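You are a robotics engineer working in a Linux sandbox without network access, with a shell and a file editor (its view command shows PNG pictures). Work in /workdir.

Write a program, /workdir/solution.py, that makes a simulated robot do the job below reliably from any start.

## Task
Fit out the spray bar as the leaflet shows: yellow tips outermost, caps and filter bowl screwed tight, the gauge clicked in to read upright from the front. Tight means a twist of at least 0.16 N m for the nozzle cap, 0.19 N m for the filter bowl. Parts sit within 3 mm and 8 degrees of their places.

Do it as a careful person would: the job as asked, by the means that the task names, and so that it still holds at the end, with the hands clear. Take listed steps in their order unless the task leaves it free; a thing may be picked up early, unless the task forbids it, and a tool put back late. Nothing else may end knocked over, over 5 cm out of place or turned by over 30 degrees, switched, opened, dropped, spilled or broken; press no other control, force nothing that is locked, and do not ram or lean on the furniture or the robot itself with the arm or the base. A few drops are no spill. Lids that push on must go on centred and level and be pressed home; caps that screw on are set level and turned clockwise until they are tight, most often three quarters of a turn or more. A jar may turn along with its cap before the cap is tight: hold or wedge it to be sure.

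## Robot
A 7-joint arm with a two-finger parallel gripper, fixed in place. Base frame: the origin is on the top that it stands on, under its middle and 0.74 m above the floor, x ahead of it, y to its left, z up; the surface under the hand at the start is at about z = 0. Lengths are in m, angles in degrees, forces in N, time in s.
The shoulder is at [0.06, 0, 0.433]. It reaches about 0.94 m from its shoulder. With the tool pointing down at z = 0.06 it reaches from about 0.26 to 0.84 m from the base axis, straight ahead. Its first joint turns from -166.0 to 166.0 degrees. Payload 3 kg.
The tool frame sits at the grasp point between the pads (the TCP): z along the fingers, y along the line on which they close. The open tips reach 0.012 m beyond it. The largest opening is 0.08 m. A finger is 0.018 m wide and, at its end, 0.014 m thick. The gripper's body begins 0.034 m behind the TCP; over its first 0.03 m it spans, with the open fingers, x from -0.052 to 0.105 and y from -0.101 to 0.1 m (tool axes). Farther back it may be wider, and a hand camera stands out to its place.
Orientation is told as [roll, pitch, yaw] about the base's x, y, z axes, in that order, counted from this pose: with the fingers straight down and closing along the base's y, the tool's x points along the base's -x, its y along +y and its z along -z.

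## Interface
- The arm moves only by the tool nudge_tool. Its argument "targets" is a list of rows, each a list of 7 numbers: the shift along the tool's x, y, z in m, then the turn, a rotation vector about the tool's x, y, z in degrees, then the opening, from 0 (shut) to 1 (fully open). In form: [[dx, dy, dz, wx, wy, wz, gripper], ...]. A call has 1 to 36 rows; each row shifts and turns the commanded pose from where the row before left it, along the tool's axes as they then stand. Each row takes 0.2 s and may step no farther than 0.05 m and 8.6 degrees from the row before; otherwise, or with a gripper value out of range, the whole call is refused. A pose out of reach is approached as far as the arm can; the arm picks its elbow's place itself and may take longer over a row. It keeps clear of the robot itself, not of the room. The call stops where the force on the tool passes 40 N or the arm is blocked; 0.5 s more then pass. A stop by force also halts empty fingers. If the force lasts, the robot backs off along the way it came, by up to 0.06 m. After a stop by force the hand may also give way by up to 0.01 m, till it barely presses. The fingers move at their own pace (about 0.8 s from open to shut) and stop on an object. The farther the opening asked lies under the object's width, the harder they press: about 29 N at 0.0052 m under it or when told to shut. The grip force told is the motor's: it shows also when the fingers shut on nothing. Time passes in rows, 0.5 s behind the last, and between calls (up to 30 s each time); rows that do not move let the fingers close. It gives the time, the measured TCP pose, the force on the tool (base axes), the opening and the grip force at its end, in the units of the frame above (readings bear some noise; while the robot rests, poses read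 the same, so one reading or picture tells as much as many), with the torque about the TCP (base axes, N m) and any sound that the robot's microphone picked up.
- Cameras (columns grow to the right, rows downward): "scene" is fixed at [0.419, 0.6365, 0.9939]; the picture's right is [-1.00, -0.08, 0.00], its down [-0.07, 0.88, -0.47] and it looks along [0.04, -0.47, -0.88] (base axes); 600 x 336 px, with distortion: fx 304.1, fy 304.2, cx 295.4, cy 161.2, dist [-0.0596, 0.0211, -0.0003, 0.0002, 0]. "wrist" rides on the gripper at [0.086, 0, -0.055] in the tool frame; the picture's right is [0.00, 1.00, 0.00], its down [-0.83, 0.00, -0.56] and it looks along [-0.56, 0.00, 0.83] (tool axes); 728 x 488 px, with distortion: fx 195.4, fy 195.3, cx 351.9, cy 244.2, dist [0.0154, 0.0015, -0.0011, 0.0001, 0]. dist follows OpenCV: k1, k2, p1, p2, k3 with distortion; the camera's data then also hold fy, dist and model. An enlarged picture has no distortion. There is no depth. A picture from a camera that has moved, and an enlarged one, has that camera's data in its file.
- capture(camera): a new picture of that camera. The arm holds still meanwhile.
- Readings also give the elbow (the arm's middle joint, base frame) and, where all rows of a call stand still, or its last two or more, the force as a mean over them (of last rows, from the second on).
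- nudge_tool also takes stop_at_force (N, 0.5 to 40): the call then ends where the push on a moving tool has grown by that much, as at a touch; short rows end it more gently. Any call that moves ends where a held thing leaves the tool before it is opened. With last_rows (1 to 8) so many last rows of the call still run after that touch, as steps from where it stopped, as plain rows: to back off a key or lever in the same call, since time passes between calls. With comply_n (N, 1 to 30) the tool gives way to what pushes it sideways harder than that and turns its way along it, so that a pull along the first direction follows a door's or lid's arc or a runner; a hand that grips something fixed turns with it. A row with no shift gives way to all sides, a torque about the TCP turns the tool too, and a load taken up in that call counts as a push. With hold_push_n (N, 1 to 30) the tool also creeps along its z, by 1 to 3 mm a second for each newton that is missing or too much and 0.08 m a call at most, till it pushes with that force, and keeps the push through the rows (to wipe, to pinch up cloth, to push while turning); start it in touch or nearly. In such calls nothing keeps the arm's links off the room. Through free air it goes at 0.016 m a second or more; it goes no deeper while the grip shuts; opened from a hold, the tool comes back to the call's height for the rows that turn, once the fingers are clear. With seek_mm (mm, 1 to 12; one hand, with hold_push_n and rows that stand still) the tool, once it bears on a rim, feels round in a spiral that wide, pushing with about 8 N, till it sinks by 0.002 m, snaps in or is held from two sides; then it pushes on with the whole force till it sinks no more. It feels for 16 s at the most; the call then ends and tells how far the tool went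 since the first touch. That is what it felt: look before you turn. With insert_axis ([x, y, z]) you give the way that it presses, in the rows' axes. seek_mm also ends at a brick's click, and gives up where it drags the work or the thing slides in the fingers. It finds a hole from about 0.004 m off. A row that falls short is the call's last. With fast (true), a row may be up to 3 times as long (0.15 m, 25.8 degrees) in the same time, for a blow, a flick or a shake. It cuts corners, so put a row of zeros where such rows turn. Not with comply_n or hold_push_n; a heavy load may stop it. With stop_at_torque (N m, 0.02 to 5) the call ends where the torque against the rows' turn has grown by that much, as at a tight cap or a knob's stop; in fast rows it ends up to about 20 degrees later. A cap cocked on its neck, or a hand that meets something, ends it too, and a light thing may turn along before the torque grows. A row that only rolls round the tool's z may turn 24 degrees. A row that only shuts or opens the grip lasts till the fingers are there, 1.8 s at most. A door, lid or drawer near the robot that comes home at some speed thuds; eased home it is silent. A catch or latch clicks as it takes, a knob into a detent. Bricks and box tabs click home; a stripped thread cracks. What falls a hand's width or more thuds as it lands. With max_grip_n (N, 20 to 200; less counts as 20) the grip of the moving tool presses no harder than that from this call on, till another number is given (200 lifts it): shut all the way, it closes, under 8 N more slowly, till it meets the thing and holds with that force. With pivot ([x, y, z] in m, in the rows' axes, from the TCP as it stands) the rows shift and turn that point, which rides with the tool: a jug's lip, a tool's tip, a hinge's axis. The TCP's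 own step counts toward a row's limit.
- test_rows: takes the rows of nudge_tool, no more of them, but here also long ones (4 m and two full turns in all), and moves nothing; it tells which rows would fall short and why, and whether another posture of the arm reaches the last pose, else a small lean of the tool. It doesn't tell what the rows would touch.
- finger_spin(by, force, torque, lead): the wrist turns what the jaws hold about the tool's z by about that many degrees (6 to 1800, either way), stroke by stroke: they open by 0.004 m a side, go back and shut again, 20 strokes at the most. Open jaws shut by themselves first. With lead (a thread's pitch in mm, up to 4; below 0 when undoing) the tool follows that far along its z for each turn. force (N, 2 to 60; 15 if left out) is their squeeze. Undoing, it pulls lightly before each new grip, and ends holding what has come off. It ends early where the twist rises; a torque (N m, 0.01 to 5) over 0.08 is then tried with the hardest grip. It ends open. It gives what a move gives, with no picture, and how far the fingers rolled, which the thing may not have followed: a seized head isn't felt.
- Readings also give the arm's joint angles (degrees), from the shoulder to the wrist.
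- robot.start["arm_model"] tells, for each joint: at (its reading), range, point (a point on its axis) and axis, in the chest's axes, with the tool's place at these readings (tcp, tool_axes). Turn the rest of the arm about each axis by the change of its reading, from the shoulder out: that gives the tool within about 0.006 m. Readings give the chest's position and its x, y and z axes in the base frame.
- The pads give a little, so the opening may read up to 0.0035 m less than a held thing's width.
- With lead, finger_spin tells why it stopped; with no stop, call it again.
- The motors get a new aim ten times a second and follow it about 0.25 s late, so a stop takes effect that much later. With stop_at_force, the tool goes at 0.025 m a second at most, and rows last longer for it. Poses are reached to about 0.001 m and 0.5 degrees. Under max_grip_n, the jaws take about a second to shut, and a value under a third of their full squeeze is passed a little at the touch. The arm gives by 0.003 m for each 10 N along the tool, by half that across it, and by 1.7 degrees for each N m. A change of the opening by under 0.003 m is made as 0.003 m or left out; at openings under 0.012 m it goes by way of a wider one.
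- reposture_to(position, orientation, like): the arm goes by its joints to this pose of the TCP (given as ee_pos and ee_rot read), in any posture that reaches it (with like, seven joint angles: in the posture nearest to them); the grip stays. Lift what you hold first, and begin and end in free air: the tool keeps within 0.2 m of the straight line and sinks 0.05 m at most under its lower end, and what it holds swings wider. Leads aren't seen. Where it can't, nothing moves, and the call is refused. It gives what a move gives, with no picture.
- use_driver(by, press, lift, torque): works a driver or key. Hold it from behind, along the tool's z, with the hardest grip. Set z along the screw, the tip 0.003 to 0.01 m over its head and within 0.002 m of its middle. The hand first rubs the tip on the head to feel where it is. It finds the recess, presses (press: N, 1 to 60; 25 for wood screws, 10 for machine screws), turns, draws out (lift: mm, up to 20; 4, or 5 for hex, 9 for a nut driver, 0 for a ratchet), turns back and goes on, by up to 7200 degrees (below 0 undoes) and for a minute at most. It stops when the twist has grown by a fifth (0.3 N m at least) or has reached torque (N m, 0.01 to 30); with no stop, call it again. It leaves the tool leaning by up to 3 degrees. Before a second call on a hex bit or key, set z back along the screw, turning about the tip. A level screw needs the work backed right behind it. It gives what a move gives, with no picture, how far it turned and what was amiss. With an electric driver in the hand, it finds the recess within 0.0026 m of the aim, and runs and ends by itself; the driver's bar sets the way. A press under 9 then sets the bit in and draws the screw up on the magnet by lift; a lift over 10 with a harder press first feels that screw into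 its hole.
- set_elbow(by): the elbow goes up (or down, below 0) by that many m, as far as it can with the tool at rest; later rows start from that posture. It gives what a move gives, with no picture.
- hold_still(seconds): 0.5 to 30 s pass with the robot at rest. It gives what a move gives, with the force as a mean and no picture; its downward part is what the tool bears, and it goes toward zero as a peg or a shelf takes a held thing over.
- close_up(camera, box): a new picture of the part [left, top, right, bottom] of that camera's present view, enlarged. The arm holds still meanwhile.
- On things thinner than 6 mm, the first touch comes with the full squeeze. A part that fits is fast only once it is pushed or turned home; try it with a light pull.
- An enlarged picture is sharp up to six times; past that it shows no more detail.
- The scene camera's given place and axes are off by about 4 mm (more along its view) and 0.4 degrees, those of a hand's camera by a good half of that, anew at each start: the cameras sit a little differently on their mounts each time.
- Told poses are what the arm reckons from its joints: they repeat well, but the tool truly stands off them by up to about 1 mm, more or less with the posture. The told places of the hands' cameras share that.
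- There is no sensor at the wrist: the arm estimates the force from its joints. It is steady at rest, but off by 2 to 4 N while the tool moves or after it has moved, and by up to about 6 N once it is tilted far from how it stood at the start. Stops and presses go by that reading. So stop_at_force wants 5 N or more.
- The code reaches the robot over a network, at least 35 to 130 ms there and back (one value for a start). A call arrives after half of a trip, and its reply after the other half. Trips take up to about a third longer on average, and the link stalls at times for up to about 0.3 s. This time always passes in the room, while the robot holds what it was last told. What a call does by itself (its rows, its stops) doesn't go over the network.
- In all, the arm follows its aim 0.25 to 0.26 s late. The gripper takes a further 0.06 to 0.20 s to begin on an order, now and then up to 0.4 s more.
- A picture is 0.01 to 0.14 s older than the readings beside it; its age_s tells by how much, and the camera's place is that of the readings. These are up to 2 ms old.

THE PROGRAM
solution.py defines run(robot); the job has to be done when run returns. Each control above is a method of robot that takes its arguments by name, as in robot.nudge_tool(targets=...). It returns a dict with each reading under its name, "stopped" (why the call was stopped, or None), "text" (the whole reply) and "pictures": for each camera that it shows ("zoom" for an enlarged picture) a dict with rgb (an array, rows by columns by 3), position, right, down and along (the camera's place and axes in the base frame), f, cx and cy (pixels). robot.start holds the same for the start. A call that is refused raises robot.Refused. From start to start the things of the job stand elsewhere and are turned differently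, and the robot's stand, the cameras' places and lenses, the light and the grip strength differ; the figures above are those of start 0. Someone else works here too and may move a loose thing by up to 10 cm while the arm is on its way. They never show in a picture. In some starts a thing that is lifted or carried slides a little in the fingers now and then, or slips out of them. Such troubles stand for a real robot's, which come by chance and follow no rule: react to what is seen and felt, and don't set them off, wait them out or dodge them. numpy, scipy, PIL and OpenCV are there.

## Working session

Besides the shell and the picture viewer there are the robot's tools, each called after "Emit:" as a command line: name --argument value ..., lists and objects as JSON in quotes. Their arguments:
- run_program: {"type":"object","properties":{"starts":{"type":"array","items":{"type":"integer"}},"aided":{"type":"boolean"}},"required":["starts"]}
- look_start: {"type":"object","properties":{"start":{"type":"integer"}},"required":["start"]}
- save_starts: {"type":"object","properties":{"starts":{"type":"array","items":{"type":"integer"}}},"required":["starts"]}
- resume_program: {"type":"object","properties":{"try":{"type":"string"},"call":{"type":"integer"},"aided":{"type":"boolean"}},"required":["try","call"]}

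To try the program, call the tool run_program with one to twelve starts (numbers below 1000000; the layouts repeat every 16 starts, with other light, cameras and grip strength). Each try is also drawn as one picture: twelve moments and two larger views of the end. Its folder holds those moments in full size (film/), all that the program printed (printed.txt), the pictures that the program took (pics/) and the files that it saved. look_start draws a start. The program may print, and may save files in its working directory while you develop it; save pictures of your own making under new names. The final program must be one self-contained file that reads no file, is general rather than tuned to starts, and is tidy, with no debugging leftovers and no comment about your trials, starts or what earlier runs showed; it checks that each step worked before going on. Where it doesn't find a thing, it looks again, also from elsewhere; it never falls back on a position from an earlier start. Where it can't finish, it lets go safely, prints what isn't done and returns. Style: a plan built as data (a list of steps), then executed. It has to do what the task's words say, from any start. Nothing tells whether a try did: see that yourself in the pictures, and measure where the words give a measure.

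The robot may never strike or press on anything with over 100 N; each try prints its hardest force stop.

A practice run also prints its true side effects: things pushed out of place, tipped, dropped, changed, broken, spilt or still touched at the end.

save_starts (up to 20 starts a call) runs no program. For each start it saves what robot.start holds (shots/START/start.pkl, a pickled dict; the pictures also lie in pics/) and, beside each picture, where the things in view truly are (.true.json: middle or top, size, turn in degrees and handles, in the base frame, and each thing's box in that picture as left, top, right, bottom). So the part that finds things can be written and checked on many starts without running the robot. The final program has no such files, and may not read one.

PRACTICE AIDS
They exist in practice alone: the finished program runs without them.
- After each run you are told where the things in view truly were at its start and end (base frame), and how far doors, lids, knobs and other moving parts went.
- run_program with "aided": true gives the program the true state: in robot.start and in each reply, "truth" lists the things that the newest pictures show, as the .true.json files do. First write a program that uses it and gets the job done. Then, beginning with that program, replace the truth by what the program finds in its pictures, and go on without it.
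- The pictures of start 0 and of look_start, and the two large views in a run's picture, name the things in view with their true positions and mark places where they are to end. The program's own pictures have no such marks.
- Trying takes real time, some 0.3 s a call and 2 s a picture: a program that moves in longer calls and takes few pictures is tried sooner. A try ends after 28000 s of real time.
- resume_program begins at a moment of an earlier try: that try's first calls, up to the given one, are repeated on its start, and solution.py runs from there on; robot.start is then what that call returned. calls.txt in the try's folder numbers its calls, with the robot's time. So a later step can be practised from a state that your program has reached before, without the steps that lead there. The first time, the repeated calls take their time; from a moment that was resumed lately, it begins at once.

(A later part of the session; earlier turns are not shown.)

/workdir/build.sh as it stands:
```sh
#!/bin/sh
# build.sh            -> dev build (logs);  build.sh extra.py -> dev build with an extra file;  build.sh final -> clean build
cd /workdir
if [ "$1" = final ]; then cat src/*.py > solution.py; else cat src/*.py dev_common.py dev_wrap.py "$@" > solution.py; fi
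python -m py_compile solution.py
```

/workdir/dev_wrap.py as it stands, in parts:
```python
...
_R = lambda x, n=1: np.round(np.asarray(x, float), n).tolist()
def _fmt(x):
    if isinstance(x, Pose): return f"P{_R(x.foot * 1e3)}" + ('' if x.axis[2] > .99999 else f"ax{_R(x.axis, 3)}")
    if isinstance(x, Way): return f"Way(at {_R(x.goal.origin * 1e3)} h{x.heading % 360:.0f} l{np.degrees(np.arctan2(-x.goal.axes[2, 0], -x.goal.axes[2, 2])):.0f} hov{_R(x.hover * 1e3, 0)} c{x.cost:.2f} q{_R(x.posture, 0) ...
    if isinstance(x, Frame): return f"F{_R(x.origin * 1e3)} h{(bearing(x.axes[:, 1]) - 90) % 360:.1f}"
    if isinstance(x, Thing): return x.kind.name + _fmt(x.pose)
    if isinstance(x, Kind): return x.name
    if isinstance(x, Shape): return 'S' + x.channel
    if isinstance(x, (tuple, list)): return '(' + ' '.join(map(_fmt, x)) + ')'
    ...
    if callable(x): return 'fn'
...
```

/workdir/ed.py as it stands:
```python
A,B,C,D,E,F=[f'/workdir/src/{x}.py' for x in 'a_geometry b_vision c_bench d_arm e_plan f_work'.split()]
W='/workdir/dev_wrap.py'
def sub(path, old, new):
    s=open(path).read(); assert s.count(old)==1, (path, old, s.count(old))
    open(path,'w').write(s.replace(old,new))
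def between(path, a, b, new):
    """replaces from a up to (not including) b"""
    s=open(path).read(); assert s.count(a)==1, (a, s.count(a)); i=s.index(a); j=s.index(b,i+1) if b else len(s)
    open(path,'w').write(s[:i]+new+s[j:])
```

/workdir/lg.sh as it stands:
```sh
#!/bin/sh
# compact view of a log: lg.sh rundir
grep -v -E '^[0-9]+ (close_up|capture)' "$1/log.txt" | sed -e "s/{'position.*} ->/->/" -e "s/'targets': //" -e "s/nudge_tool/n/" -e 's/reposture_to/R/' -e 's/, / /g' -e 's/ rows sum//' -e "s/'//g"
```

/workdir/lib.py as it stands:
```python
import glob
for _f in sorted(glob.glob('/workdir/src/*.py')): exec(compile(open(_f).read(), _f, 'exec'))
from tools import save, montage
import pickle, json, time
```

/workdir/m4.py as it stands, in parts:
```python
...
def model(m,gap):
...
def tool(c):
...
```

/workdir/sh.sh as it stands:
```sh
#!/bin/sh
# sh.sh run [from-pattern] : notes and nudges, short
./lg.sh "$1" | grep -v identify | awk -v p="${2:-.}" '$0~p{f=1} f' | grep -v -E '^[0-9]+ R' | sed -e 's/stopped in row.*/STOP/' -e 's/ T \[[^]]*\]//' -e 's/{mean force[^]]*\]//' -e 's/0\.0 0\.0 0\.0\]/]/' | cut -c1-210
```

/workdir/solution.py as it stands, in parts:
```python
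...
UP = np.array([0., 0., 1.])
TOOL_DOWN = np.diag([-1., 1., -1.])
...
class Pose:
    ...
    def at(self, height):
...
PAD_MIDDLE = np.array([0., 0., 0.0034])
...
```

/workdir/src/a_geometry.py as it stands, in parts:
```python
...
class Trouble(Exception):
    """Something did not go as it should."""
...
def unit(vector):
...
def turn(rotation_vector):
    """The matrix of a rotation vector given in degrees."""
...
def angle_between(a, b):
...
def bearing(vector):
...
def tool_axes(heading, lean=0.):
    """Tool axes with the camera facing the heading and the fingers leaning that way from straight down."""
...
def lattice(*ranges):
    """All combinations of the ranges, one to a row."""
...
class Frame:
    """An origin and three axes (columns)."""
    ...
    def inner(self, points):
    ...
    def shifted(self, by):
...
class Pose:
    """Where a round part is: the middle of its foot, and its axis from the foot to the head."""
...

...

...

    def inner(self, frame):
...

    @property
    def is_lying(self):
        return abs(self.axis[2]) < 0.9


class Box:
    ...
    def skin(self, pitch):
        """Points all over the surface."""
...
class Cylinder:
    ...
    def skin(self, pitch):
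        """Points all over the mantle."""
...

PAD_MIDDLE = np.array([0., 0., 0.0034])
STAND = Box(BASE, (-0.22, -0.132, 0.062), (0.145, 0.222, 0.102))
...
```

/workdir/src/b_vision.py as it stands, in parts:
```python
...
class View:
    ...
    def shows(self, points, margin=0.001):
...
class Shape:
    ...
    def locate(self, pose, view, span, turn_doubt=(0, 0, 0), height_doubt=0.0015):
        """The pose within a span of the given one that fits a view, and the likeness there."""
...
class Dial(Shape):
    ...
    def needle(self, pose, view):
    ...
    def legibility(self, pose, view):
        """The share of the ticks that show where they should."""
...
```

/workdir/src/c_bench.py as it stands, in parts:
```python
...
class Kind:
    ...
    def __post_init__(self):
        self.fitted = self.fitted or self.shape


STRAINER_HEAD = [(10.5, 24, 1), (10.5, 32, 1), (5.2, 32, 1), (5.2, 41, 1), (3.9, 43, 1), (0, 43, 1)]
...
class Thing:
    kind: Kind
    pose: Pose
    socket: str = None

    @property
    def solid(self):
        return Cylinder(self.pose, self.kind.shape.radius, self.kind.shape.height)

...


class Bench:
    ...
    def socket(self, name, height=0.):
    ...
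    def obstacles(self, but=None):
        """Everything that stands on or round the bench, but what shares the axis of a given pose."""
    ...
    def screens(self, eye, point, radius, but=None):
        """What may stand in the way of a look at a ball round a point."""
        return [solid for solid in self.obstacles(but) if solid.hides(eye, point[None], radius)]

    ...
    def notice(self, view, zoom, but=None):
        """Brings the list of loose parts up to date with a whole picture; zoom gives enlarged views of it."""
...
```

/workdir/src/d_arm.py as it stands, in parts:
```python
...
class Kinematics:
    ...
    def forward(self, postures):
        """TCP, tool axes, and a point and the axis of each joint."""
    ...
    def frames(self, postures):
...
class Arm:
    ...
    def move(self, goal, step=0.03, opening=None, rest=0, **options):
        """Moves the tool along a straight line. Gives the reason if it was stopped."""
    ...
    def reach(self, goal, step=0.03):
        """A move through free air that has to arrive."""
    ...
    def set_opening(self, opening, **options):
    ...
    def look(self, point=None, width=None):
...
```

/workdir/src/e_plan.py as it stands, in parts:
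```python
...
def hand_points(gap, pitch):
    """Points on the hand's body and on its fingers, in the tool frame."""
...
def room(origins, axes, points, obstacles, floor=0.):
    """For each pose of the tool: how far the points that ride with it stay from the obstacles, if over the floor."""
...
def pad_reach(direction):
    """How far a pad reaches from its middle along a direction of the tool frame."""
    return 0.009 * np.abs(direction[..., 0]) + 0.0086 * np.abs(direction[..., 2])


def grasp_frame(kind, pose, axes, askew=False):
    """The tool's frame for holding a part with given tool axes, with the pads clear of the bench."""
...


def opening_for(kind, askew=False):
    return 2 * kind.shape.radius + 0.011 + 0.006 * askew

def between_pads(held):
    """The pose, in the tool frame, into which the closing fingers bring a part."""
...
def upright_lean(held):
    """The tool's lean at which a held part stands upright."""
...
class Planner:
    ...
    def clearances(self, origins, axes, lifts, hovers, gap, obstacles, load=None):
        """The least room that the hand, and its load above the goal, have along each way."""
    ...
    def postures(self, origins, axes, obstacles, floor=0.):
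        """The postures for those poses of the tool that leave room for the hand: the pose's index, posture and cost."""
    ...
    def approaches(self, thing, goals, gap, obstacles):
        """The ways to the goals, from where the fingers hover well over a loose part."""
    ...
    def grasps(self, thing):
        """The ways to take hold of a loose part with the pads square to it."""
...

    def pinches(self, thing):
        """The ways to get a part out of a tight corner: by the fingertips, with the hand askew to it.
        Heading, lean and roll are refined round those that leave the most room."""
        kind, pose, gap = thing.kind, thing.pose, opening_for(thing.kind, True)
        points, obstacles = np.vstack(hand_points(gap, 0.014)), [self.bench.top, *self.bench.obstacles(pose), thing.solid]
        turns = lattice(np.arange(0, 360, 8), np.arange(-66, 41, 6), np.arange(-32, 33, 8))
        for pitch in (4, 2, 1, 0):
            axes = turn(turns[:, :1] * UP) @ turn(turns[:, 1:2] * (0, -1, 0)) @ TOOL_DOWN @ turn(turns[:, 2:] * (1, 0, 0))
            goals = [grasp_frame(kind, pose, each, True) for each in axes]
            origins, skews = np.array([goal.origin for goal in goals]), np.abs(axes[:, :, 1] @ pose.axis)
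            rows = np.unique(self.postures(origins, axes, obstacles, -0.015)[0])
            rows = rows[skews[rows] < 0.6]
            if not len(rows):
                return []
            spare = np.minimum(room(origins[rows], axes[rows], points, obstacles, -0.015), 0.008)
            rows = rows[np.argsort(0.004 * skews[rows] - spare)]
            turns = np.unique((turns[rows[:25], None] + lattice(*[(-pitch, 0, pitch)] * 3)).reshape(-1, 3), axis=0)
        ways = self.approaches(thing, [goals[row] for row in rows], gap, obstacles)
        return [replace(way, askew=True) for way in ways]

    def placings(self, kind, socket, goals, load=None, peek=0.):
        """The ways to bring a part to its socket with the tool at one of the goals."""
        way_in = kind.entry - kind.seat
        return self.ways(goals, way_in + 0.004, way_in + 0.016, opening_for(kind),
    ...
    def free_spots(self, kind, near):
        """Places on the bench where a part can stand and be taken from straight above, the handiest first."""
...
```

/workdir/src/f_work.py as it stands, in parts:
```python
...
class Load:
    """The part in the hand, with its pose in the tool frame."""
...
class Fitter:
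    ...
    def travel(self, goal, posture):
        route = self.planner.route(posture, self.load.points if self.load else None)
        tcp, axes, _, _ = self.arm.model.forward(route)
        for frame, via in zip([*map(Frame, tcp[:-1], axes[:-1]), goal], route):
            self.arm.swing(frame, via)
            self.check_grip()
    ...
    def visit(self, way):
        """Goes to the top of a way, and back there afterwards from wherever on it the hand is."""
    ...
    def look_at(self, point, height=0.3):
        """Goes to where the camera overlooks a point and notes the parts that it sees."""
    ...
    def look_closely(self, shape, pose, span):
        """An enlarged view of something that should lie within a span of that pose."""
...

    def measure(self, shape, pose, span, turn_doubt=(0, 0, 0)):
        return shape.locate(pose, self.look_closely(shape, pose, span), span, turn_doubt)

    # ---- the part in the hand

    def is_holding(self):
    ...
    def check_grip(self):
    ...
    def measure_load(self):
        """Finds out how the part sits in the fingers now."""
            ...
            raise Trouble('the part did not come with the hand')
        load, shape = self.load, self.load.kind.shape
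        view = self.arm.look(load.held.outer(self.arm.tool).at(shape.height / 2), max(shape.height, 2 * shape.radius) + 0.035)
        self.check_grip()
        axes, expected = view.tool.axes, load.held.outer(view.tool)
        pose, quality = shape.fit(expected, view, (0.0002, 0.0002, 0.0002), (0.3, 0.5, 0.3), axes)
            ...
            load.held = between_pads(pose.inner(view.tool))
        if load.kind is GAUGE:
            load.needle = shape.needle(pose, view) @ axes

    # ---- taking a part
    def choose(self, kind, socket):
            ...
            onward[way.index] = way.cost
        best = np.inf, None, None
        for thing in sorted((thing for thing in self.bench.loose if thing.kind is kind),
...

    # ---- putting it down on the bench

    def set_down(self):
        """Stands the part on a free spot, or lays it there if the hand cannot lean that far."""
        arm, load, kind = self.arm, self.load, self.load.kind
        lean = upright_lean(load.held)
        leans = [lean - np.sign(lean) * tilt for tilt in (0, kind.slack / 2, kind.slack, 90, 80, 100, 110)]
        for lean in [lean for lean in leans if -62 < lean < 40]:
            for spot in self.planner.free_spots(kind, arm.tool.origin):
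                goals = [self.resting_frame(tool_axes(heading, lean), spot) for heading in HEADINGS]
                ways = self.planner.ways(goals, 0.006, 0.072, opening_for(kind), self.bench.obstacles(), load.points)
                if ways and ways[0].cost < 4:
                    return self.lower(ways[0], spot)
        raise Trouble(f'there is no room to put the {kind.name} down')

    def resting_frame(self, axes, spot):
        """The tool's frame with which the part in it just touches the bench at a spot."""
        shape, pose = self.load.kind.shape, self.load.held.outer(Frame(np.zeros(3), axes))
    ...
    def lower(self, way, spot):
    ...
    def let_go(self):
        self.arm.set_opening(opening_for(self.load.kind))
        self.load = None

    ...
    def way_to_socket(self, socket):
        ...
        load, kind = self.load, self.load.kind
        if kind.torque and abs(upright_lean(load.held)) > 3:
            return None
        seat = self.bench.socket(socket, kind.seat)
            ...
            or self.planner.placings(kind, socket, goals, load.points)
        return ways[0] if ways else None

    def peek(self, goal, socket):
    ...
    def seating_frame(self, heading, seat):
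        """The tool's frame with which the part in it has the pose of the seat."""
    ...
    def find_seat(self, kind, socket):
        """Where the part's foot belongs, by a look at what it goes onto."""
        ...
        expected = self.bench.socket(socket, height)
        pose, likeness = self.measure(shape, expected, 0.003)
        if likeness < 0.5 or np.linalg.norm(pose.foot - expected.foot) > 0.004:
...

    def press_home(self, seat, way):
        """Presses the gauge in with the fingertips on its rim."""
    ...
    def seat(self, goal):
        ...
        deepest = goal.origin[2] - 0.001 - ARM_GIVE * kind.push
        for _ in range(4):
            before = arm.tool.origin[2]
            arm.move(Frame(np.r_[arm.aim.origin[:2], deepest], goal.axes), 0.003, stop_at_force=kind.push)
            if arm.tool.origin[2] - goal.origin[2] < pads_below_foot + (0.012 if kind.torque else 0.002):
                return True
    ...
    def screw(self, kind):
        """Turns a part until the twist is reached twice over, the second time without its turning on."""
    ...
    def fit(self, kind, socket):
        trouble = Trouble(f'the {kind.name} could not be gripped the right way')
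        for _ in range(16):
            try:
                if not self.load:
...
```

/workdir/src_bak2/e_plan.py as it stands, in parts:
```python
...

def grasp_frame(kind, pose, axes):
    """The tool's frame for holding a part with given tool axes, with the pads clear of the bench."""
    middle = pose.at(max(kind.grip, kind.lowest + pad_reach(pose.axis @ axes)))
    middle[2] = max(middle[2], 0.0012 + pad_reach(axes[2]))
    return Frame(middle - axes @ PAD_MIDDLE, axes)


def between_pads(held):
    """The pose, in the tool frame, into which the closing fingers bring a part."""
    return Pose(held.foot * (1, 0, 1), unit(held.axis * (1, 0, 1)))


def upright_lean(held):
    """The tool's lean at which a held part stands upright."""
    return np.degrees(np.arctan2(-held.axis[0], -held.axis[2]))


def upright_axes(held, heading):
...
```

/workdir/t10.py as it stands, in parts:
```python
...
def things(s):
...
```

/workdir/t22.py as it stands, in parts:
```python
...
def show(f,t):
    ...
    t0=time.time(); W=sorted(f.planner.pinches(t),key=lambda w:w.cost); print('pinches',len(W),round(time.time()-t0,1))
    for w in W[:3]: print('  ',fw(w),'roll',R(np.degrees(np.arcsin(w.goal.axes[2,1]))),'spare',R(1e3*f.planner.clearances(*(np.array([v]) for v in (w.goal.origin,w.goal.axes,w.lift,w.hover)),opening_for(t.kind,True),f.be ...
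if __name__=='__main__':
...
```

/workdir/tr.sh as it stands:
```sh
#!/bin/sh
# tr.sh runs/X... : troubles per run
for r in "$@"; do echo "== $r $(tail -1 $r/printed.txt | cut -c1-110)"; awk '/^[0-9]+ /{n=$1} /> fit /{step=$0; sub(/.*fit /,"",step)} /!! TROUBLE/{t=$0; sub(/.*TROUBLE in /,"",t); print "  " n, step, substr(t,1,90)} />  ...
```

```bash
cd /workdir && python - <<'E'
from ed import *
between(F,"    kind: Kind\n    held: Pose","    @property\n    def points",'''    kind: Kind
    held: Pose
    askew: bool = False
    needle: np.ndarray = None
    tries: int = 0

''')
sub(F,"""        tcp, axes, _, _ = self.arm.model.forward(route)
        for frame, via in zip([*map(Frame, tcp[:-1], axes[:-1]), goal], route):
""","""        for frame, via in zip([*self.arm.model.frames(route)[:-1], goal], route):
""")
between(F,"    def measure(self","    # ---- the part in the hand",'''    def measure(self, shape, pose, span, *doubts):
        return shape.locate(pose, self.look_closely(shape, pose, span), span, *doubts)

    def cost_of(self, way):
        """A way's cost, raised for each time that the like of it has failed."""
        return way.cost + 3 * sum(np.linalg.norm(frame.origin - way.goal.origin) < 0.015
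                                  and angle_between(frame.axes[:, 0], way.goal.axes[:, 0]) < 25 for frame in self.failed)

''')
sub(F,"""        load, shape = self.load, self.load.kind.shape
        view =""","""        load, shape = self.load, self.load.kind.shape
        if load.askew:
            return self.check_grip()
        view =""")
sub(F,"""        if load.kind is GAUGE:
            load.needle = shape.needle(pose, view) @ axes
""","""        if load.kind is GAUGE and (load.needle is None or shape.legibility(pose, view) > 0.6):
            load.needle = shape.needle(pose, view) @ axes
""")
between(F,"        best = np.inf, None, None","    # ---- putting it down",'''        things = sorted((thing for thing in self.bench.loose if thing.kind is kind),
                        key=lambda thing: np.linalg.norm(thing.pose.foot - seat.foot))
        best = np.inf, None, None
        for thing in things:
            for way in self.planner.grasps(thing):
                lean = upright_lean(thing.pose.inner(way.goal))
                fitting = np.abs(turns[:, 1] - lean) < (2 if kind.torque else 5.5)
                if kind is GAUGE:
                    fitting &= np.abs((turns[:, 0] - way.heading + 180) % 360 - 180) < 6
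                direct = onward[fitting].min(initial=np.inf) + (lean / 30) ** 2
                by_bench = 5 + (max(lean - 22 - kind.slack, -50 - kind.slack - lean, 0) / 6) + (lean / 60) ** 2
                best = min(best, (self.cost_of(way) + min(direct, by_bench), thing, way), key=lambda option: option[0])
            if best[0] < 1.5:
                break
        if best[1]:
            return best[1:]
        for thing in things:
            ways = self.planner.pinches(thing)
            if ways:
                return thing, min(ways, key=self.cost_of)
        self.look_at(things[0].pose.foot, 0.2)
        raise Trouble(f'the hand has no way to the {kind.name}')

    def take(self, thing, way):
        arm, kind = self.arm, thing.kind
        arm.set_opening(opening_for(kind, way.askew))
        self.failed.append(way.goal)
        with self.visit(way):
            self.bench.notice(arm.look(), arm.look, thing)
            goal = self.aim_at(thing, way, 0.008)
            if self.planner.clearances(*(np.array([value]) for value in (goal.origin, goal.axes, way.lift, way.hover)),
                                       arm.opening, self.bench.obstacles(thing.pose))[0] < 0.0003:
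                self.failed.pop()
                raise Trouble(f'the way to the {kind.name} is not free')
            arm.reach(goal.shifted(way.hover))
            if arm.move(goal.shifted(way.lift), 0.01, stop_at_force=10) or arm.move(goal, 0.004, stop_at_force=10):
                raise Trouble(f'the hand met something on its way to the {kind.name}')
            goal = self.aim_at(thing, way, 0.003)
            if np.linalg.norm(goal.origin - arm.tool.origin) > 0.0012 and not way.askew:
                arm.move(goal, 0.004, stop_at_force=10)
            self.close_on(thing, way.askew)
        self.failed.pop()
        self.measure_load()

    def aim_at(self, thing, way, span):
        """Looks at a part again, unless it is hidden from here, and gives the frame to grip it in."""
        kind, shape, axes = thing.kind, thing.shape, way.goal.axes
        view = self.look_closely(shape, thing.pose, span)
        if view.shows(thing.solid.skin(0.005)).mean() > 0.4:
            pose, likeness = shape.locate(thing.pose, view, span, (0, 0, 0) if abs(thing.pose.axis[2]) > 0.999 else (2, 2, 4))
            if likeness < 0.5:
                self.bench.loose.remove(thing)
                raise Trouble(f'the {kind.name} is no longer where it was')
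            thing.pose = pose
        if thing.pose.is_lying and not way.askew:
            axes = turn(UP * ((bearing(thing.pose.axis) - way.heading + 90) % 180 - 90)) @ axes
        return grasp_frame(kind, thing.pose, axes, way.askew)

    def close_on(self, thing, askew):
        arm, kind = self.arm, thing.kind
        held = thing.pose.inner(arm.tool)
        arm.set_opening(kind.squeeze)
        arm.lost_hold = False
        self.bench.loose.remove(thing)
        self.load = Load(kind, held if askew else between_pads(held), askew)
        if not self.is_holding() or (arm.gap > 2 * kind.shape.radius + 0.002 and not askew):
            self.let_go()
            raise Trouble(f'the fingers missed the {kind.name}')

''')
between(F,"    def set_down(self)","    def resting_frame",'''    def set_down(self):
        """Stands the part on a free spot, or lays it there if the hand cannot lean that far.
        A part that is held askew goes down as it came up."""
        arm, load, kind = self.arm, self.load, self.load.kind
        lean = upright_lean(load.held)
        leans = [lean - np.sign(lean) * tilt for tilt in (0, kind.slack / 2, kind.slack, 90, 80, 100, 110)]
        for axes in [arm.tool.axes] if load.askew else [tool_axes(0, lean) for lean in leans if -62 < lean < 40]:
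            for spot in self.planner.free_spots(kind, arm.tool.origin):
                goals = [self.resting_frame(turn(UP * heading) @ axes, spot) for heading in HEADINGS]
                ways = self.planner.ways(goals, 0.006, 0.072, opening_for(kind, load.askew), self.bench.obstacles(), load.points)
                if ways and ways[0].cost < 4:
                    return self.lower(ways[0], spot)
        raise Trouble(f'there is no room to put the {kind.name} down')

''')
sub(F,"self.arm.set_opening(opening_for(self.load.kind))\n        self.load = None","self.arm.set_opening(opening_for(self.load.kind, self.load.askew))\n        self.load = None")
sub(F,"        if kind.torque and abs(upright_lean(load.held)) > 3:\n","        if load.askew or load.tries > 2 or (kind.torque and abs(upright_lean(load.held)) > 3):\n")
sub(F,"        return ways[0] if ways else None\n","        return min(ways, key=self.cost_of, default=None)\n")
between(F,"        pose, likeness = self.measure(shape, expected, 0.003)","    def press_home",'''        pose, likeness = self.measure(shape, expected, 0.003, (0, 0, 0), 0.0005)
        if likeness < 0.5 or np.linalg.norm(pose.foot - expected.foot) > 0.004:
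            pose = expected
        return Pose(np.r_[pose.foot[:2], kind.seat], UP)

    def put(self, socket, way):
        arm, kind = self.arm, self.load.kind
        self.load.tries += 1
        self.failed.append(way.goal)
        with self.visit(way):
            self.measure_load()
            seat = self.find_seat(kind, socket)
            goal = self.seating_frame(way.heading, seat)
            if angle_between(goal.axes[:, 2], way.goal.axes[:, 2]) > (3 if kind.torque else 6):
                raise Trouble(f'the {kind.name} has turned in the fingers')
            arm.reach(goal.shifted(way.lift), 0.008)
            self.check_grip()
            arm.heard = ''
            if not self.seat(goal):
                raise Trouble(f'the {kind.name} does not go into place')
            if kind.torque:
                self.screw(kind)
            self.let_go()
        if kind is GAUGE and 'snap' not in arm.heard:
            self.press_home(seat, way)
        self.check_seat(kind, socket, seat)

    def check_seat(self, kind, socket, seat):
        """Looks at a part that was put on. One that isn't in its place counts as loose again."""
        pose, likeness = self.measure(kind.fitted, seat, 0.003, (3, 3, 0))
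        off = pose.foot - seat.foot
        if likeness < 0.5 or angle_between(pose.axis, UP) > 8 or np.hypot(*off[:2]) > 0.005 or abs(off[2]) > 0.0045:
            self.bench.loose += [Thing(kind, pose, socket)] * (likeness >= 0.5)
            raise Trouble(f'the {kind.name} is not in its place')
        self.bench.fitted.append(Thing(kind, self.bench.socket(socket, kind.seat), socket))

''')
sub(F,"""        for _ in range(4):
            before = arm.tool.origin[2]
            arm.move(Frame(np.r_[arm.aim.origin[:2], deepest], goal.axes), 0.003, stop_at_force=kind.push)
""","""        arm.move(goal.shifted(UP * (0.012 if kind.torque else 0.003)), 0.003, stop_at_force=kind.push)
        for _ in range(4):
            before = arm.tool.origin[2]
            arm.move(Frame(np.r_[arm.aim.origin[:2], deepest], goal.axes), 0.0012, stop_at_force=kind.push)
""")
sub(F,"""could not be gripped the right way')
""","""could not be gripped the right way')
        self.failed = []
""")
sub(W,"""Way(at {_R(x.goal.origin * 1e3)} h""","""Way({'ASKEW ' * x.askew}at {_R(x.goal.origin * 1e3)} h""")
E
cat x_four.py x_last.py; cat > x_survey.py <<'E'
PLAN[:] = []
E
./build.sh x_survey.py
```

```text
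PLAN[:] = PLAN[:4]
PLAN[:] = PLAN[-3:]
```

```bash
cd /workdir && ./build.sh
```

```text
(no output)
```

Emit:
run_program --starts '[1,2]' --aided true

```text
start 1: the program ran to its end; ended at 863 s after 579 calls; force stops 0; side effects: none; picture: runs/027_start1/film.png
truly, at the start (base frame, m): nozzle strainer middle [0.747, -0.488, 0.022], turned -161.0 degrees; nozzle seal middle [0.787, -0.284, 0.017], turned 180.0 degrees; yellow spray tip middle [0.146, -0.166, 0.011], turned -109.0 degrees; nozzle strainer middle [0.733, -0.197, 0.022], turned -104.0 degrees; nozzle seal middle [0.742, -0.284, 0.017], turned 180.0 degrees; blue spray tip middle [-0.067, -0.384, 0.011], turned -167.0 degrees; nozzle strainer middle [0.565, -0.183, 0.022], turned -172.0 degrees; nozzle seal middle [0.697, -0.284, 0.017], turned 180.0 degrees; blue spray tip middle [0.123, -0.223, 0.011], turned -152.0 degrees; nozzle strainer middle [0.321, -0.205, 0.022], turned 72.0 degrees; nozzle seal middle [0.652, -0.284, 0.017], turned 180.0 degrees; yellow spray tip middle [0.093, -0.4, 0.011], turned 179.0 degrees; filter element middle [0.602, -0.348, 0.028], turned -172.0 degrees; nozzle cap middle [0.178, -0.47, 0.014], turned -168.0 degrees; nozzle cap middle [-0.008, -0.317, 0.014], turned 74.0 degrees; nozzle cap middle [0.105, -0.325, 0.014], turned -168.0 degrees
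truly, at the end (base frame, m): nozzle seal middle [0.787, -0.284, 0.017], turned 180.0 degrees; yellow spray tip middle [0.146, -0.166, 0.011], turned -109.0 degrees; nozzle strainer middle [0.332, -0.3, 0.072], turned -133.0 degrees; nozzle seal middle [0.742, -0.284, 0.017], turned 180.0 degrees; blue spray tip middle [-0.067, -0.384, 0.011], turned -167.0 degrees; blue spray tip middle [0.123, -0.223, 0.011], turned -152.0 degrees; nozzle strainer middle [0.397, -0.3, 0.072], turned 92.0 degrees; nozzle seal middle [0.652, -0.284, 0.017], turned 180.0 degrees; yellow spray tip middle [0.462, -0.3, 0.097], turned -133.0 degrees; filter element middle [0.602, -0.348, 0.028], turned -172.0 degrees; nozzle cap middle [0.463, -0.3, 0.079], turned 119.0 degrees; nozzle cap middle [-0.008, -0.317, 0.014], turned 74.0 degrees; nozzle cap middle [0.105, -0.325, 0.014], turned -168.0 degrees; nozzle cap middle [0.028, -0.483, 0.014], turned -143.0 degrees; filter bowl middle [0.424, -0.172, 0.023], turned -97.0 degrees; pressure gauge middle [0.225, -0.19, 0.031], turned 180.0 degrees
Stopped because the hand has no way to the strainer. Not done: strainer on port 4, seal on port 2, seal on port 3, seal on port 4, blue tip on port 2, blue tip on port 3, yellow tip on port 4, cap on port 2, cap on port 3, cap on port 4, filter element on neck, filter bowl on neck, gauge on coupler

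start 2: the program ran to its end; ended at 2101 s after 2128 calls; force stops 0; side effects: none; picture: runs/027_start2/film.png
truly, at the start (base frame, m): nozzle strainer middle [0.431, 0.41, 0.022], turned 102.0 degrees; yellow spray tip middle [0.155, 0.063, 0.011], turned -98.0 degrees; nozzle strainer middle [0.391, 0.467, 0.022], turned -6.0 degrees; blue spray tip middle [0.144, -0.17, 0.011], turned -87.0 degrees; nozzle strainer middle [0.202, 0.737, 0.022], turned 171.0 degrees; blue spray tip middle [0.387, 0.111, 0.011], turned -71.0 degrees; nozzle strainer middle [0.222, 0.278, 0.022], turned 155.0 degrees; yellow spray tip middle [0.26, -0.07, 0.011], turned -80.0 degrees; filter element middle [0.396, 0.303, 0.028], turned -81.0 degrees; nozzle cap middle [0.461, -0.003, 0.014], turned -86.0 degrees; nozzle cap middle [0.209, -0.103, 0.014], turned -92.0 degrees; nozzle cap middle [0.337, 0.02, 0.014], turned -60.0 degrees; nozzle cap middle [0.345, -0.087, 0.014], turned -72.0 degrees; filter bowl middle [0.193, 0.517, 0.023], turned -121.0 degrees; pressure gauge middle [0.19, 0.125, 0.031], turned -90.0 degrees
truly, at the end (base frame, m): nozzle strainer middle [0.3, 0.298, 0.072], turned 131.0 degrees; nozzle seal middle [0.284, 0.687, 0.017], turned -90.0 degrees; yellow spray tip middle [0.155, 0.063, 0.011], turned -98.0 degrees; nozzle strainer middle [0.3, 0.233, 0.072], turned -5.0 degrees; nozzle seal middle [0.301, 0.298, 0.084], turned -112.0 degrees; blue spray tip middle [0.144, -0.17, 0.011], turned -87.0 degrees; nozzle strainer middle [0.3, 0.168, 0.072], turned 147.0 degrees; blue spray tip middle [0.387, 0.111, 0.011], turned -71.0 degrees; yellow spray tip middle [0.3, 0.363, 0.097], turned -21.0 degrees; filter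 element middle [0.396, 0.303, 0.028], turned -81.0 degrees; nozzle cap middle [0.461, -0.003, 0.014], turned -86.0 degrees; nozzle cap middle [0.209, -0.103, 0.014], turned -92.0 degrees; nozzle cap middle [0.3, 0.363, 0.079], turned -55.0 degrees; nozzle cap middle [0.345, -0.087, 0.014], turned -72.0 degrees; filter bowl middle [0.193, 0.517, 0.023], turned -121.0 degrees; pressure gauge middle [0.19, 0.125, 0.031], turned -90.0 degrees
Stopped because no seal was found. Not done: seal on port 3, seal on port 4, blue tip on port 2, blue tip on port 3, yellow tip on port 4, cap on port 2, cap on port 3, cap on port 4, filter element on neck, filter bowl on neck, gauge on coupler
```

```bash
cd /workdir && ./tr.sh runs/027_start*; grep -n "survey" runs/027_start1/log.txt | cut -c1-1200; grep -n "survey" runs/027_start2/log.txt | cut -c1-1200; ./sh.sh runs/027_start2 "> fit .seal port 2" | grep "#" | head -50
```

```text
== runs/027_start1 Stopped because the hand has no way to the strainer. Not done: strainer on port 4, seal on port 2, seal on por
  375 (strainer port 4) set_down
  376 DROP in reposture_to
  376 (strainer port 4) lower the arm did not arrive (the held thing left the tool; the commanded pose is now the 
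  376 DROP in !!
  409 (strainer port 4) choose the hand has no way to the strainer
     x15
== runs/027_start2 Stopped because no seal was found. Not done: seal on port 3, seal on port 4, blue tip on port 2, blue tip on p
  242 (seal port 1) search no seal was found
     x2
  696 (seal port 2) search no seal was found
     x3
  1037 (seal port 3) search no seal was found
     x16
108:  # survey (strainerP[563.5, -182.6, -1.0] strainerP[732.4, -197.4, -1.5] filter elementP[600.8, -348.1, -0.6] strainerP[319.4, -204.0, -1.0] yellow tipP[90.5, -399.9, -1.5] yellow tipP[143.9, -165.2, -1.0] blue tipP[-71.0, -384.3, -1.6] blue tipP[121.2, -221.9, -0.6] capP[25.9, -482.6, -0.3] capP[103.6, -324.9, 0.5] capP[176.8, -469.4, -0.0] capP[-9.2, -316.3, 0.7] gaugeP[223.8, -189.6, 7.2] filter bowlP[426.6, -142.2, 24.4]ax[-0.121, -0.991, -0.056]) mount [85.09, -3.95, -54.34]
100:  # survey (strainerP[431.3, 410.8, -1.4] strainerP[391.1, 467.9, -1.2] strainerP[201.8, 739.3, -1.8] filter elementP[396.3, 303.8, -0.5] strainerP[222.7, 279.0, -0.9] yellow tipP[260.8, -72.1, -2.5] yellow tipP[154.8, 62.5, -2.7] blue tipP[388.4, 110.6, -1.9] capP[345.7, -86.4, 0.1] capP[337.9, 20.2, 0.3] capP[461.2, -2.9, -0.0] gaugeP[190.6, 125.3, 7.0] blue tipP[144.0, -170.7, -0.4] capP[209.4, -102.9, 0.9]) mount [84.56, -0.84, -53.3]
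  # > fit (seal port 2)
  # > search (seal)
  # > look_at ([0.282 0.274 0.0] 0.24)
  # notice 0 0 1 2 3 1 1 1
  # > look_at ([0.282 0.034 0.0] 0.24)
  # notice 0 0 1 2 3 1 1 1
  # > look_at ([0.562 0.274 0.0] 0.24)
  # notice 0 0 1 2 3 1 1 1
  # > look_at ([0.562 0.034 0.0] 0.24)
  # notice 0 0 1 2 3 1 1 1
  # > look_at ([0.002 0.274 0.0] 0.24)
  # notice 0 0 1 2 3 1 1 1
  # > look_at ([0.002 0.034 0.0] 0.24)
  # > look_at ([0.282 0.514 0.0] 0.24)
  # notice 0 0 1 2 3 1 1 1
  # > look_at ([0.282 -0.206 0.0] 0.24)
  # > look_at ([0.562 0.514 0.0] 0.24)
  # notice 0 0 1 2 3 1 1 1
  # > look_at ([0.562 -0.206 0.0] 0.24)
  # notice 0 0 1 2 3 1 1 1
  # > look_at ([0.002 0.514 0.0] 0.24)
  # notice 0 0 1 2 3 1 1 1
  # > look_at ([0.002 -0.206 0.0] 0.24)
  # > look_at ([0.282 0.754 0.0] 0.24)
  # notice 0 0 1 2 3 1 1 1
  # > look_at ([0.562 0.754 0.0] 0.24)
  # notice 0 0 1 2 3 1 1 1
  # > look_at ([0.002 0.754 0.0] 0.24)
  # notice 0 0 1 2 3 1 1 1
  # !! TROUBLE in search no seal was found
  # > recover ()
  # > look_at ([0.01 0.658 0.24] 0.22)
  # notice 0 0 1 2 3 1 1 1
  # > search (seal)
  # > look_at ([0.002 0.754 0.0] 0.24)
  # notice 0 0 1 2 3 1 1 1
  # > look_at ([0.002 0.514 0.0] 0.24)
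  # notice 0 0 1 2 3 1 1 1
  # > look_at ([0.282 0.754 0.0] 0.24)
  # notice 0 0 1 2 3 1 1 1
  # > look_at ([0.282 0.514 0.0] 0.24)
  # notice 0 0 1 2 3 1 1 1
  # > look_at ([0.002 0.274 0.0] 0.24)
  # notice 0 0 1 2 3 1 1 1
  # > look_at ([0.282 0.274 0.0] 0.24)
  # notice 0 0 1 2 3 1 1 1
  # > look_at ([0.562 0.754 0.0] 0.24)
  # notice 0 0 1 2 3 1 1 1
  # > look_at ([0.562 0.514 0.0] 0.24)
  # notice 0 0 1 2 3 1 1 1
```

```bash
cd /workdir && ./sh.sh runs/027_start1 "> fit .strainer port 4" | head -60; python vw.py runs/027_start1 | tr ' ' '\n' | awk -F: '$1>340 && $1<420' | tr '\n' ' '
```

```text
  # > fit (strainer port 4)
  # > search (strainer)
  # choose (strainer port 4) -> (strainerP[747.2 -490.8 -1.8] Way(ASKEW at [745.4 -486.4 38.9] h178 l-13 hov[-18.0 45.0 74.0] c5.15 q[-14.0 68.0 -25.0 76.0 -10.0 15.0 -192.0])) 17.2s
  # > take (strainerP[747.2 -490.8 -1.8] Way(ASKEW at [745.4 -486.4 38.9] h178 l-13 hov[-18.0 45.0 74.0] c5.15 q[-14.0 68.0 -25.0 76.0 -10.0 15.0 -192.0]))
358 n {1 [0.0 0.0 0.0 ] g 38.0} -> 506.7 [0.3348 -0.3025 0.1272] [-0.1 0.1 -49.9] F [-0.2 -0.9 0.2] gap 0.0376 0.0   } 
  # notice 1 2 1 2 3 1 1 1
  # locate SredP[747.2 -490.8 -1.8]->(P[745.5 -489.0 -1.7] 0.889) TRUE strainer d[1.5 1.0 2.2] tilt 0 yaw -161.0
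367 n {1 [-1.5 -1.4 -1.4 ] g 38.0} -> 518.2 [0.7264 -0.4403 0.1126] [33.3 10.9 -175.0] F [0.5 -1.2 2.2] gap 0.0376 0.1    
368 n {9 [-0.0 0.0 84.8 ] g 38.0 stop_at_force: 10} -> 522.2 [0.7437 -0.4841 0.0436] [32.8 11.1 -175.1] F [0.8 -1.0 1.9] gap 0.0376 0.1    
369 n {1 [-0.8 -2.1 3.3 ] g 38.0 stop_at_force: 10} -> 523.0 [0.744 -0.4843 0.0394] [32.9 11.2 -175.1] F [1.0 -1.0 1.6] gap 0.0376 0.0    
  # locate SredP[745.5 -489.0 -1.7]->(P[745.0 -489.2 -1.1] 0.886) TRUE strainer d[2.0 1.2 1.6] tilt 0 yaw -161.0
372 n {1 [0.0 0.0 0.0 ] g 0.0} -> 525.3 [0.7438 -0.4844 0.0393] [32.8 11.1 -175.1] F [0.3 -0.6 1.3] gap 0.0209 42.3   } 
373 n {1 [0.7 2.1 -3.2 ] g 0.0 stop_at_force: 18} -> 526.0 [0.7436 -0.4843 0.043] [32.8 11.1 -175.1] F [1.3 -0.3 2.0] gap 0.0209 42.1    
374 n {1 [0.0 0.0 0.0 ] g 0.0} -> 526.8 [0.7437 -0.4845 0.0431] [32.8 11.1 -175.1] F [1.4 -0.7 1.8] gap 0.0209 41.5   } 
375 n {5 [0.0 0.0 -84.8 ] g 0.0} -> 528.4 [0.7254 -0.4398 0.1129] [32.8 11.1 -175.1] F [1.4 0.3 0.8] gap 0.0209 42.3    
  # measure_load like 0.89 d[0.1 -1.9 88.0] P[-7.0 -17.5 36.1]ax[0.193 0.533 -0.824] lean -13.2 tilt 0.1 TRUE none
  # way_to_socket (port 4) -> None 
  # > set_down ()
  # > lower (Way(at [697.2 -164.0 40.4] h308 l-13 hov[-22.0 -40.0 72.0] c0.42 q[-55.0 54.0 34.0 102.0 14.0 33.0 4.0]) [0.7 -0.16 0.0])
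  # !! TROUBLE in lower the arm did not arrive (the held thing left the tool; the commanded pose is now the measured one)
  # > recover ()
377 hold_still {seconds: 2.0} -> 533.7 [0.7269 -0.4401 0.2167] [33.0 11.4 -174.8] F [0.4 0.3 1.0] gap 0.0 32.6   } 
  # > look_at ([0.727 -0.44 0.217] 0.22)
379 n {1 [0.0 0.0 0.0 ] g 80.0} -> 540.6 [0.611 -0.3635 0.2204] [0.1 15.1 -33.3] F [0.5 0.0 1.2] gap 0.0796 0.0   } 
  # notice 0 2 1 2 3 1 1 1
  # > search (strainer)
  # > look_at ([0.611 -0.276 0.0] 0.24)
385 n {1 [0.0 0.0 0.0 ] g 80.0} -> 546.8 [0.6112 -0.2758 0.2398] [-0.2 15.1 -26.7] F [0.7 -0.7 1.2] gap 0.0796 0.1   } 
  # notice 0 2 1 2 3 1 1 1
  # > look_at ([0.611 -0.558 0.0] 0.24)
391 n {1 [0.0 0.0 0.0 ] g 80.0} -> 551.5 [0.4673 -0.4123 0.2401] [0.1 15.1 -45.3] F [1.8 0.2 0.7] gap 0.0796 0.1   } 
  # notice 0 2 1 2 3 1 1 1
  # > look_at ([0.85 -0.276 0.0] 0.24)
397 n {1 [0.0 0.0 0.0 ] g 80.0} -> 556.5 [0.6828 -0.2175 0.2401] [-0.1 14.9 -19.2] F [0.4 -1.0 1.0] gap 0.0796 0.0   } 
  # notice 1 2 1 2 3 1 1 1
  # > look_at ([0.793 -0.637 0.006] 0.2)
405 n {1 [0.0 0.0 0.0 ] g 80.0} -> 573.5 [0.5582 -0.4326 0.2001] [0.0 15.2 -40.8] F [1.9 0.4 1.4] gap 0.0796 0.0   } 
  # notice 1 2 1 2 3 1 1 1
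  # !! TROUBLE in choose the hand has no way to the strainer
  # > recover ()
410 hold_still {seconds: 2.0} -> 578.7 [0.5583 -0.4324 0.2001] [0.0 15.2 -40.8] F [2.0 0.4 1.3] gap 0.0796 0.0   } 
  # > look_at ([0.558 -0.432 0.2] 0.22)
412 n {1 [0.0 0.0 0.0 ] g 80.0} -> 580.4 [0.5579 -0.4325 0.2195] [0.0 15.2 -40.8] F [0.8 -0.3 -0.3] gap 0.0796 0.1   } 
  # notice 1 2 1 2 3 1 1 1
  # > search (strainer)
  # > look_at ([0.793 -0.637 0.006] 0.2)
418 n {1 [0.0 0.0 0.0 ] g 80.0} -> 593.8 [0.5584 -0.433 0.1997] [0.0 15.2 -40.8] F [1.6 -0.5 2.5] gap 0.0796 0.1   } 
  # notice 1 2 1 2 3 1 1 1
  # !! TROUBLE in choose the hand has no way to the strainer
  # > recover ()
421 hold_still {seconds: 2.0} -> 597.8 [0.5584 -0.433 0.1997] [0.0 15.2 -40.8] F [1.5 -0.3 2.3] gap 0.0796 0.0   } 
  # > look_at ([0.558 -0.433 0.2] 0.22)
423 n {1 [0.0 0.0 0.0 ] g 80.0} -> 599.5 [0.5584 -0.4327 0.2198] [0.0 15.2 -40.8] F [0.7 0.6 0.4] gap 0.0796 0.0   } 
  # notice 1 2 1 2 3 1 1 1
  # > search (strainer)
  # > look_at ([0.793 -0.637 0.006] 0.2)
427 n {1 [0.0 0.0 0.0 ] g 80.0} -> 611.9 [0.5581 -0.433 0.2001] [0.0 15.2 -40.8] F [0.3 -0.3 1.8] gap 0.0796 0.1   } 
  # notice 1 2 1 2 3 1 1 1
  # !! TROUBLE in choose the hand has no way to the strainer
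  # > recover ()
343:measure_l 347:measure_l 349:look_clos 357:look_clos 362:take 366:look_clos 371:look_clos 381:look_at 387:look_at 393:look_at 399:look_at 407:look_at 414:look_at 
```

```bash
cd /workdir && python - <<'E'
from ed import *
between(E,"def grasp_frame","def opening_for",'''def grasp_frame(kind, pose, axes):
    """The tool's frame for holding a part with given tool axes, with the pads clear of the bench."""
    middle = pose.at(max(kind.grip, kind.lowest + pad_reach(pose.axis @ axes)))
    middle[2] = max(middle[2], 0.0012 + pad_reach(axes[2]))
    return Frame(middle - axes @ PAD_MIDDLE, axes)


def bite(thing, origins, axes):
    """For each pose of the tool: how far inside both pads the part's waist comes to lie."""
    kind, pose = thing.kind, thing.pose
    aside = unit(axes[:, :, 1] - (axes[:, :, 1] @ pose.axis)[:, None] * pose.axis) * kind.width / 2
    line = pose.at(np.linspace(*kind.waist, 12)[:, None])
    depths = [PAD_HALF - np.abs((line + (side * aside - origins)[:, None]) @ axes - PAD_MIDDLE) for side in (-1, 1)]
    return np.min(depths, -1).max(-1).min(0)


''')
sub(E,"    return 0.009 * np.abs(direction[..., 0]) + 0.0086 * np.abs(direction[..., 2])\n","    return np.abs(direction[..., ::2]) @ PAD_HALF[::2]\n")
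sub(A,"PAD_MIDDLE = np.array([0., 0., 0.0034])","PAD_MIDDLE, PAD_HALF = np.array([0., 0., 0.0034]), np.array([0.009, 0.04, 0.0086])")
sub(C,"""        self.fitted = self.fitted or self.shape
""","""        self.fitted = self.fitted or self.shape
        self.waist = self.shape.z[np.abs(2 * self.shape.r - self.width) < 0.0006][[0, -1]]
""")
between(E,"    def pinches(","    def placings",'''    def pinches(self, thing):
        """The ways to get a part out of a tight corner, with the hand askew to it. Heading, lean, roll and
        the part's place on the pads are varied round those that leave the most room."""
        kind, pose, gap = thing.kind, thing.pose, opening_for(thing.kind, True)
        points, obstacles = np.vstack(hand_points(gap, 0.014)), [self.bench.top, *self.bench.obstacles(pose), thing.solid]
        trials = lattice(np.arange(0, 360, 8), np.arange(-66, 41, 6), np.arange(-32, 33, 8), [0], [0], [0])
        chance = np.random.default_rng(0)
        for spread in (1, 0.7, 0.5, 0.3, 0):
            axes = turn(trials[:, :1] * UP) @ turn(trials[:, 1:2] * (0, -1, 0)) @ TOOL_DOWN @ turn(trials[:, 2:3] * (1, 0, 0))
            origins = pose.at(kind.waist.mean()) - axes @ PAD_MIDDLE + trials[:, 3:]
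            skews, bites = np.abs(axes[:, :, 1] @ pose.axis), bite(thing, origins, axes)
            rows = np.unique(self.postures(origins, axes, obstacles, -0.02)[0])
            rows = rows[(skews[rows] < 0.6) & (bites[rows] > 0.003)]
            if not len(rows):
                return []
            spare = np.minimum(room(origins[rows], axes[rows], points, obstacles, -0.02), 0.008)
            rows = rows[np.argsort(0.004 * skews[rows] - spare - 0.3 * bites[rows])[:40]]
            changes = chance.normal(0, spread, (25, len(rows), 6)) * (4, 4, 4, 0.003, 0.003, 0.003)
            trials = np.vstack([trials[rows], *(trials[rows] + changes)])
        ways = self.approaches(thing, list(map(Frame, origins[rows], axes[rows])), gap, obstacles)
        return [replace(way, askew=True) for way in ways]

''')
sub(C,"for solid in self.obstacles(but) if solid.hides","for solid in self.obstacles(but or Pose(point, UP)) if solid.hides")
E
cat >> t22.py <<'E'
E
sed -i 's/f.bench.obstacles()),1))$/f.bench.obstacles()),1),"bite",R(1e3*bite(t,w.goal.origin[None],w.goal.axes[None]),1),R(t.pose.inner(w.goal).at(t.kind.waist.mean())*1e3,1))/' t22.py; python t22.py
```

```text
grasps 0 0.2
pinches 13 11.6
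   h178 l-14 hov[-18.0, 40.0, 72.0] c7.42 q[-17.0, 68.0, -22.0, 73.0, -9.0, 16.0, -194.0] roll 30.0 spare [2.9] bite [4.9] [-1.8, 0.4, 5.4]
   h178 l-14 hov[-18.0, 39.0, 72.0] c7.45 q[-18.0, 68.0, -21.0, 73.0, -9.0, 16.0, -195.0] roll 29.0 spare [2.1] bite [4.8] [-1.2, 0.0, 5.6]
   h181 l-13 hov[-18.0, 36.0, 72.0] c7.63 q[-21.0, 67.0, -17.0, 73.0, -10.0, 17.0, -199.0] roll 28.0 spare [3.0] bite [3.4] [-2.7, -0.2, 7.3]
grasps 0 0.1
pinches 7 10.4
   h339 l-54 hov[85.0, -45.0, 72.0] c2.27 q[-27.0, 29.0, 15.0, 154.0, 9.0, 51.0, -3.0] roll 9.0 spare [2.4] bite [3.6] [-4.9, -3.3, 11.6]
   h338 l-57 hov[95.0, -53.0, 72.0] c2.33 q[-42.0, 34.0, 24.0, 151.0, -0.0, 55.0, 3.0] roll 11.0 spare [2.2] bite [3.6] [-8.5, -3.2, 11.2]
   h339 l-56 hov[91.0, -47.0, 72.0] c2.36 q[-38.0, 32.0, 24.0, 152.0, 1.0, 53.0, 4.0] roll 9.0 spare [2.1] bite [3.2] [-7.6, -4.1, 11.8]
grasps 174 1.4
   h320 l-30 hov[0.0, 0.0, 72.0] c0.26 q[-40.0, 26.0, 31.0, 157.0, 4.0, 26.0, 27.0]
   h320 l-40 hov[0.0, 0.0, 72.0] c0.27 q[-20.0, 26.0, 13.0, 150.0, 23.0, 41.0, 11.0]
```

```bash
cd /workdir && python - <<'E'
from ed import *
sub(F,"goal = self.aim_at(thing, way, 0.008)","goal = self.aim_at(thing, way.goal, way.askew, 0.008)")
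sub(F,"goal = self.aim_at(thing, way, 0.003)","goal = self.aim_at(thing, goal, way.askew, 0.003)")
between(F,"    def aim_at(","    def close_on",'''    def aim_at(self, thing, goal, askew, span):
        """Looks at a part again, unless it is hidden from here, and corrects the frame to grip it in."""
        kind, shape, before = thing.kind, thing.shape, thing.pose
        view = self.look_closely(shape, before, span)
        if view.shows(thing.solid.skin(0.005)).mean() < 0.4:
            return goal
        thing.pose, likeness = shape.locate(before, view, span, (0, 0, 0) if abs(before.axis[2]) > 0.999 else (2, 2, 4))
        if likeness < 0.5:
            self.bench.loose.remove(thing)
            raise Trouble(f'the {kind.name} is no longer where it was')
        if askew:
            return goal.shifted((thing.pose.at(kind.grip) - before.at(kind.grip)) * (1, 1, 0))
        swivel = (bearing(thing.pose.axis) - bearing(goal.axes[:, 1])) % 180 - 90 if before.is_lying else 0
        return grasp_frame(kind, thing.pose, turn(UP * swivel) @ goal.axes)

''')
E
./build.sh
```

```text
(no output)
```

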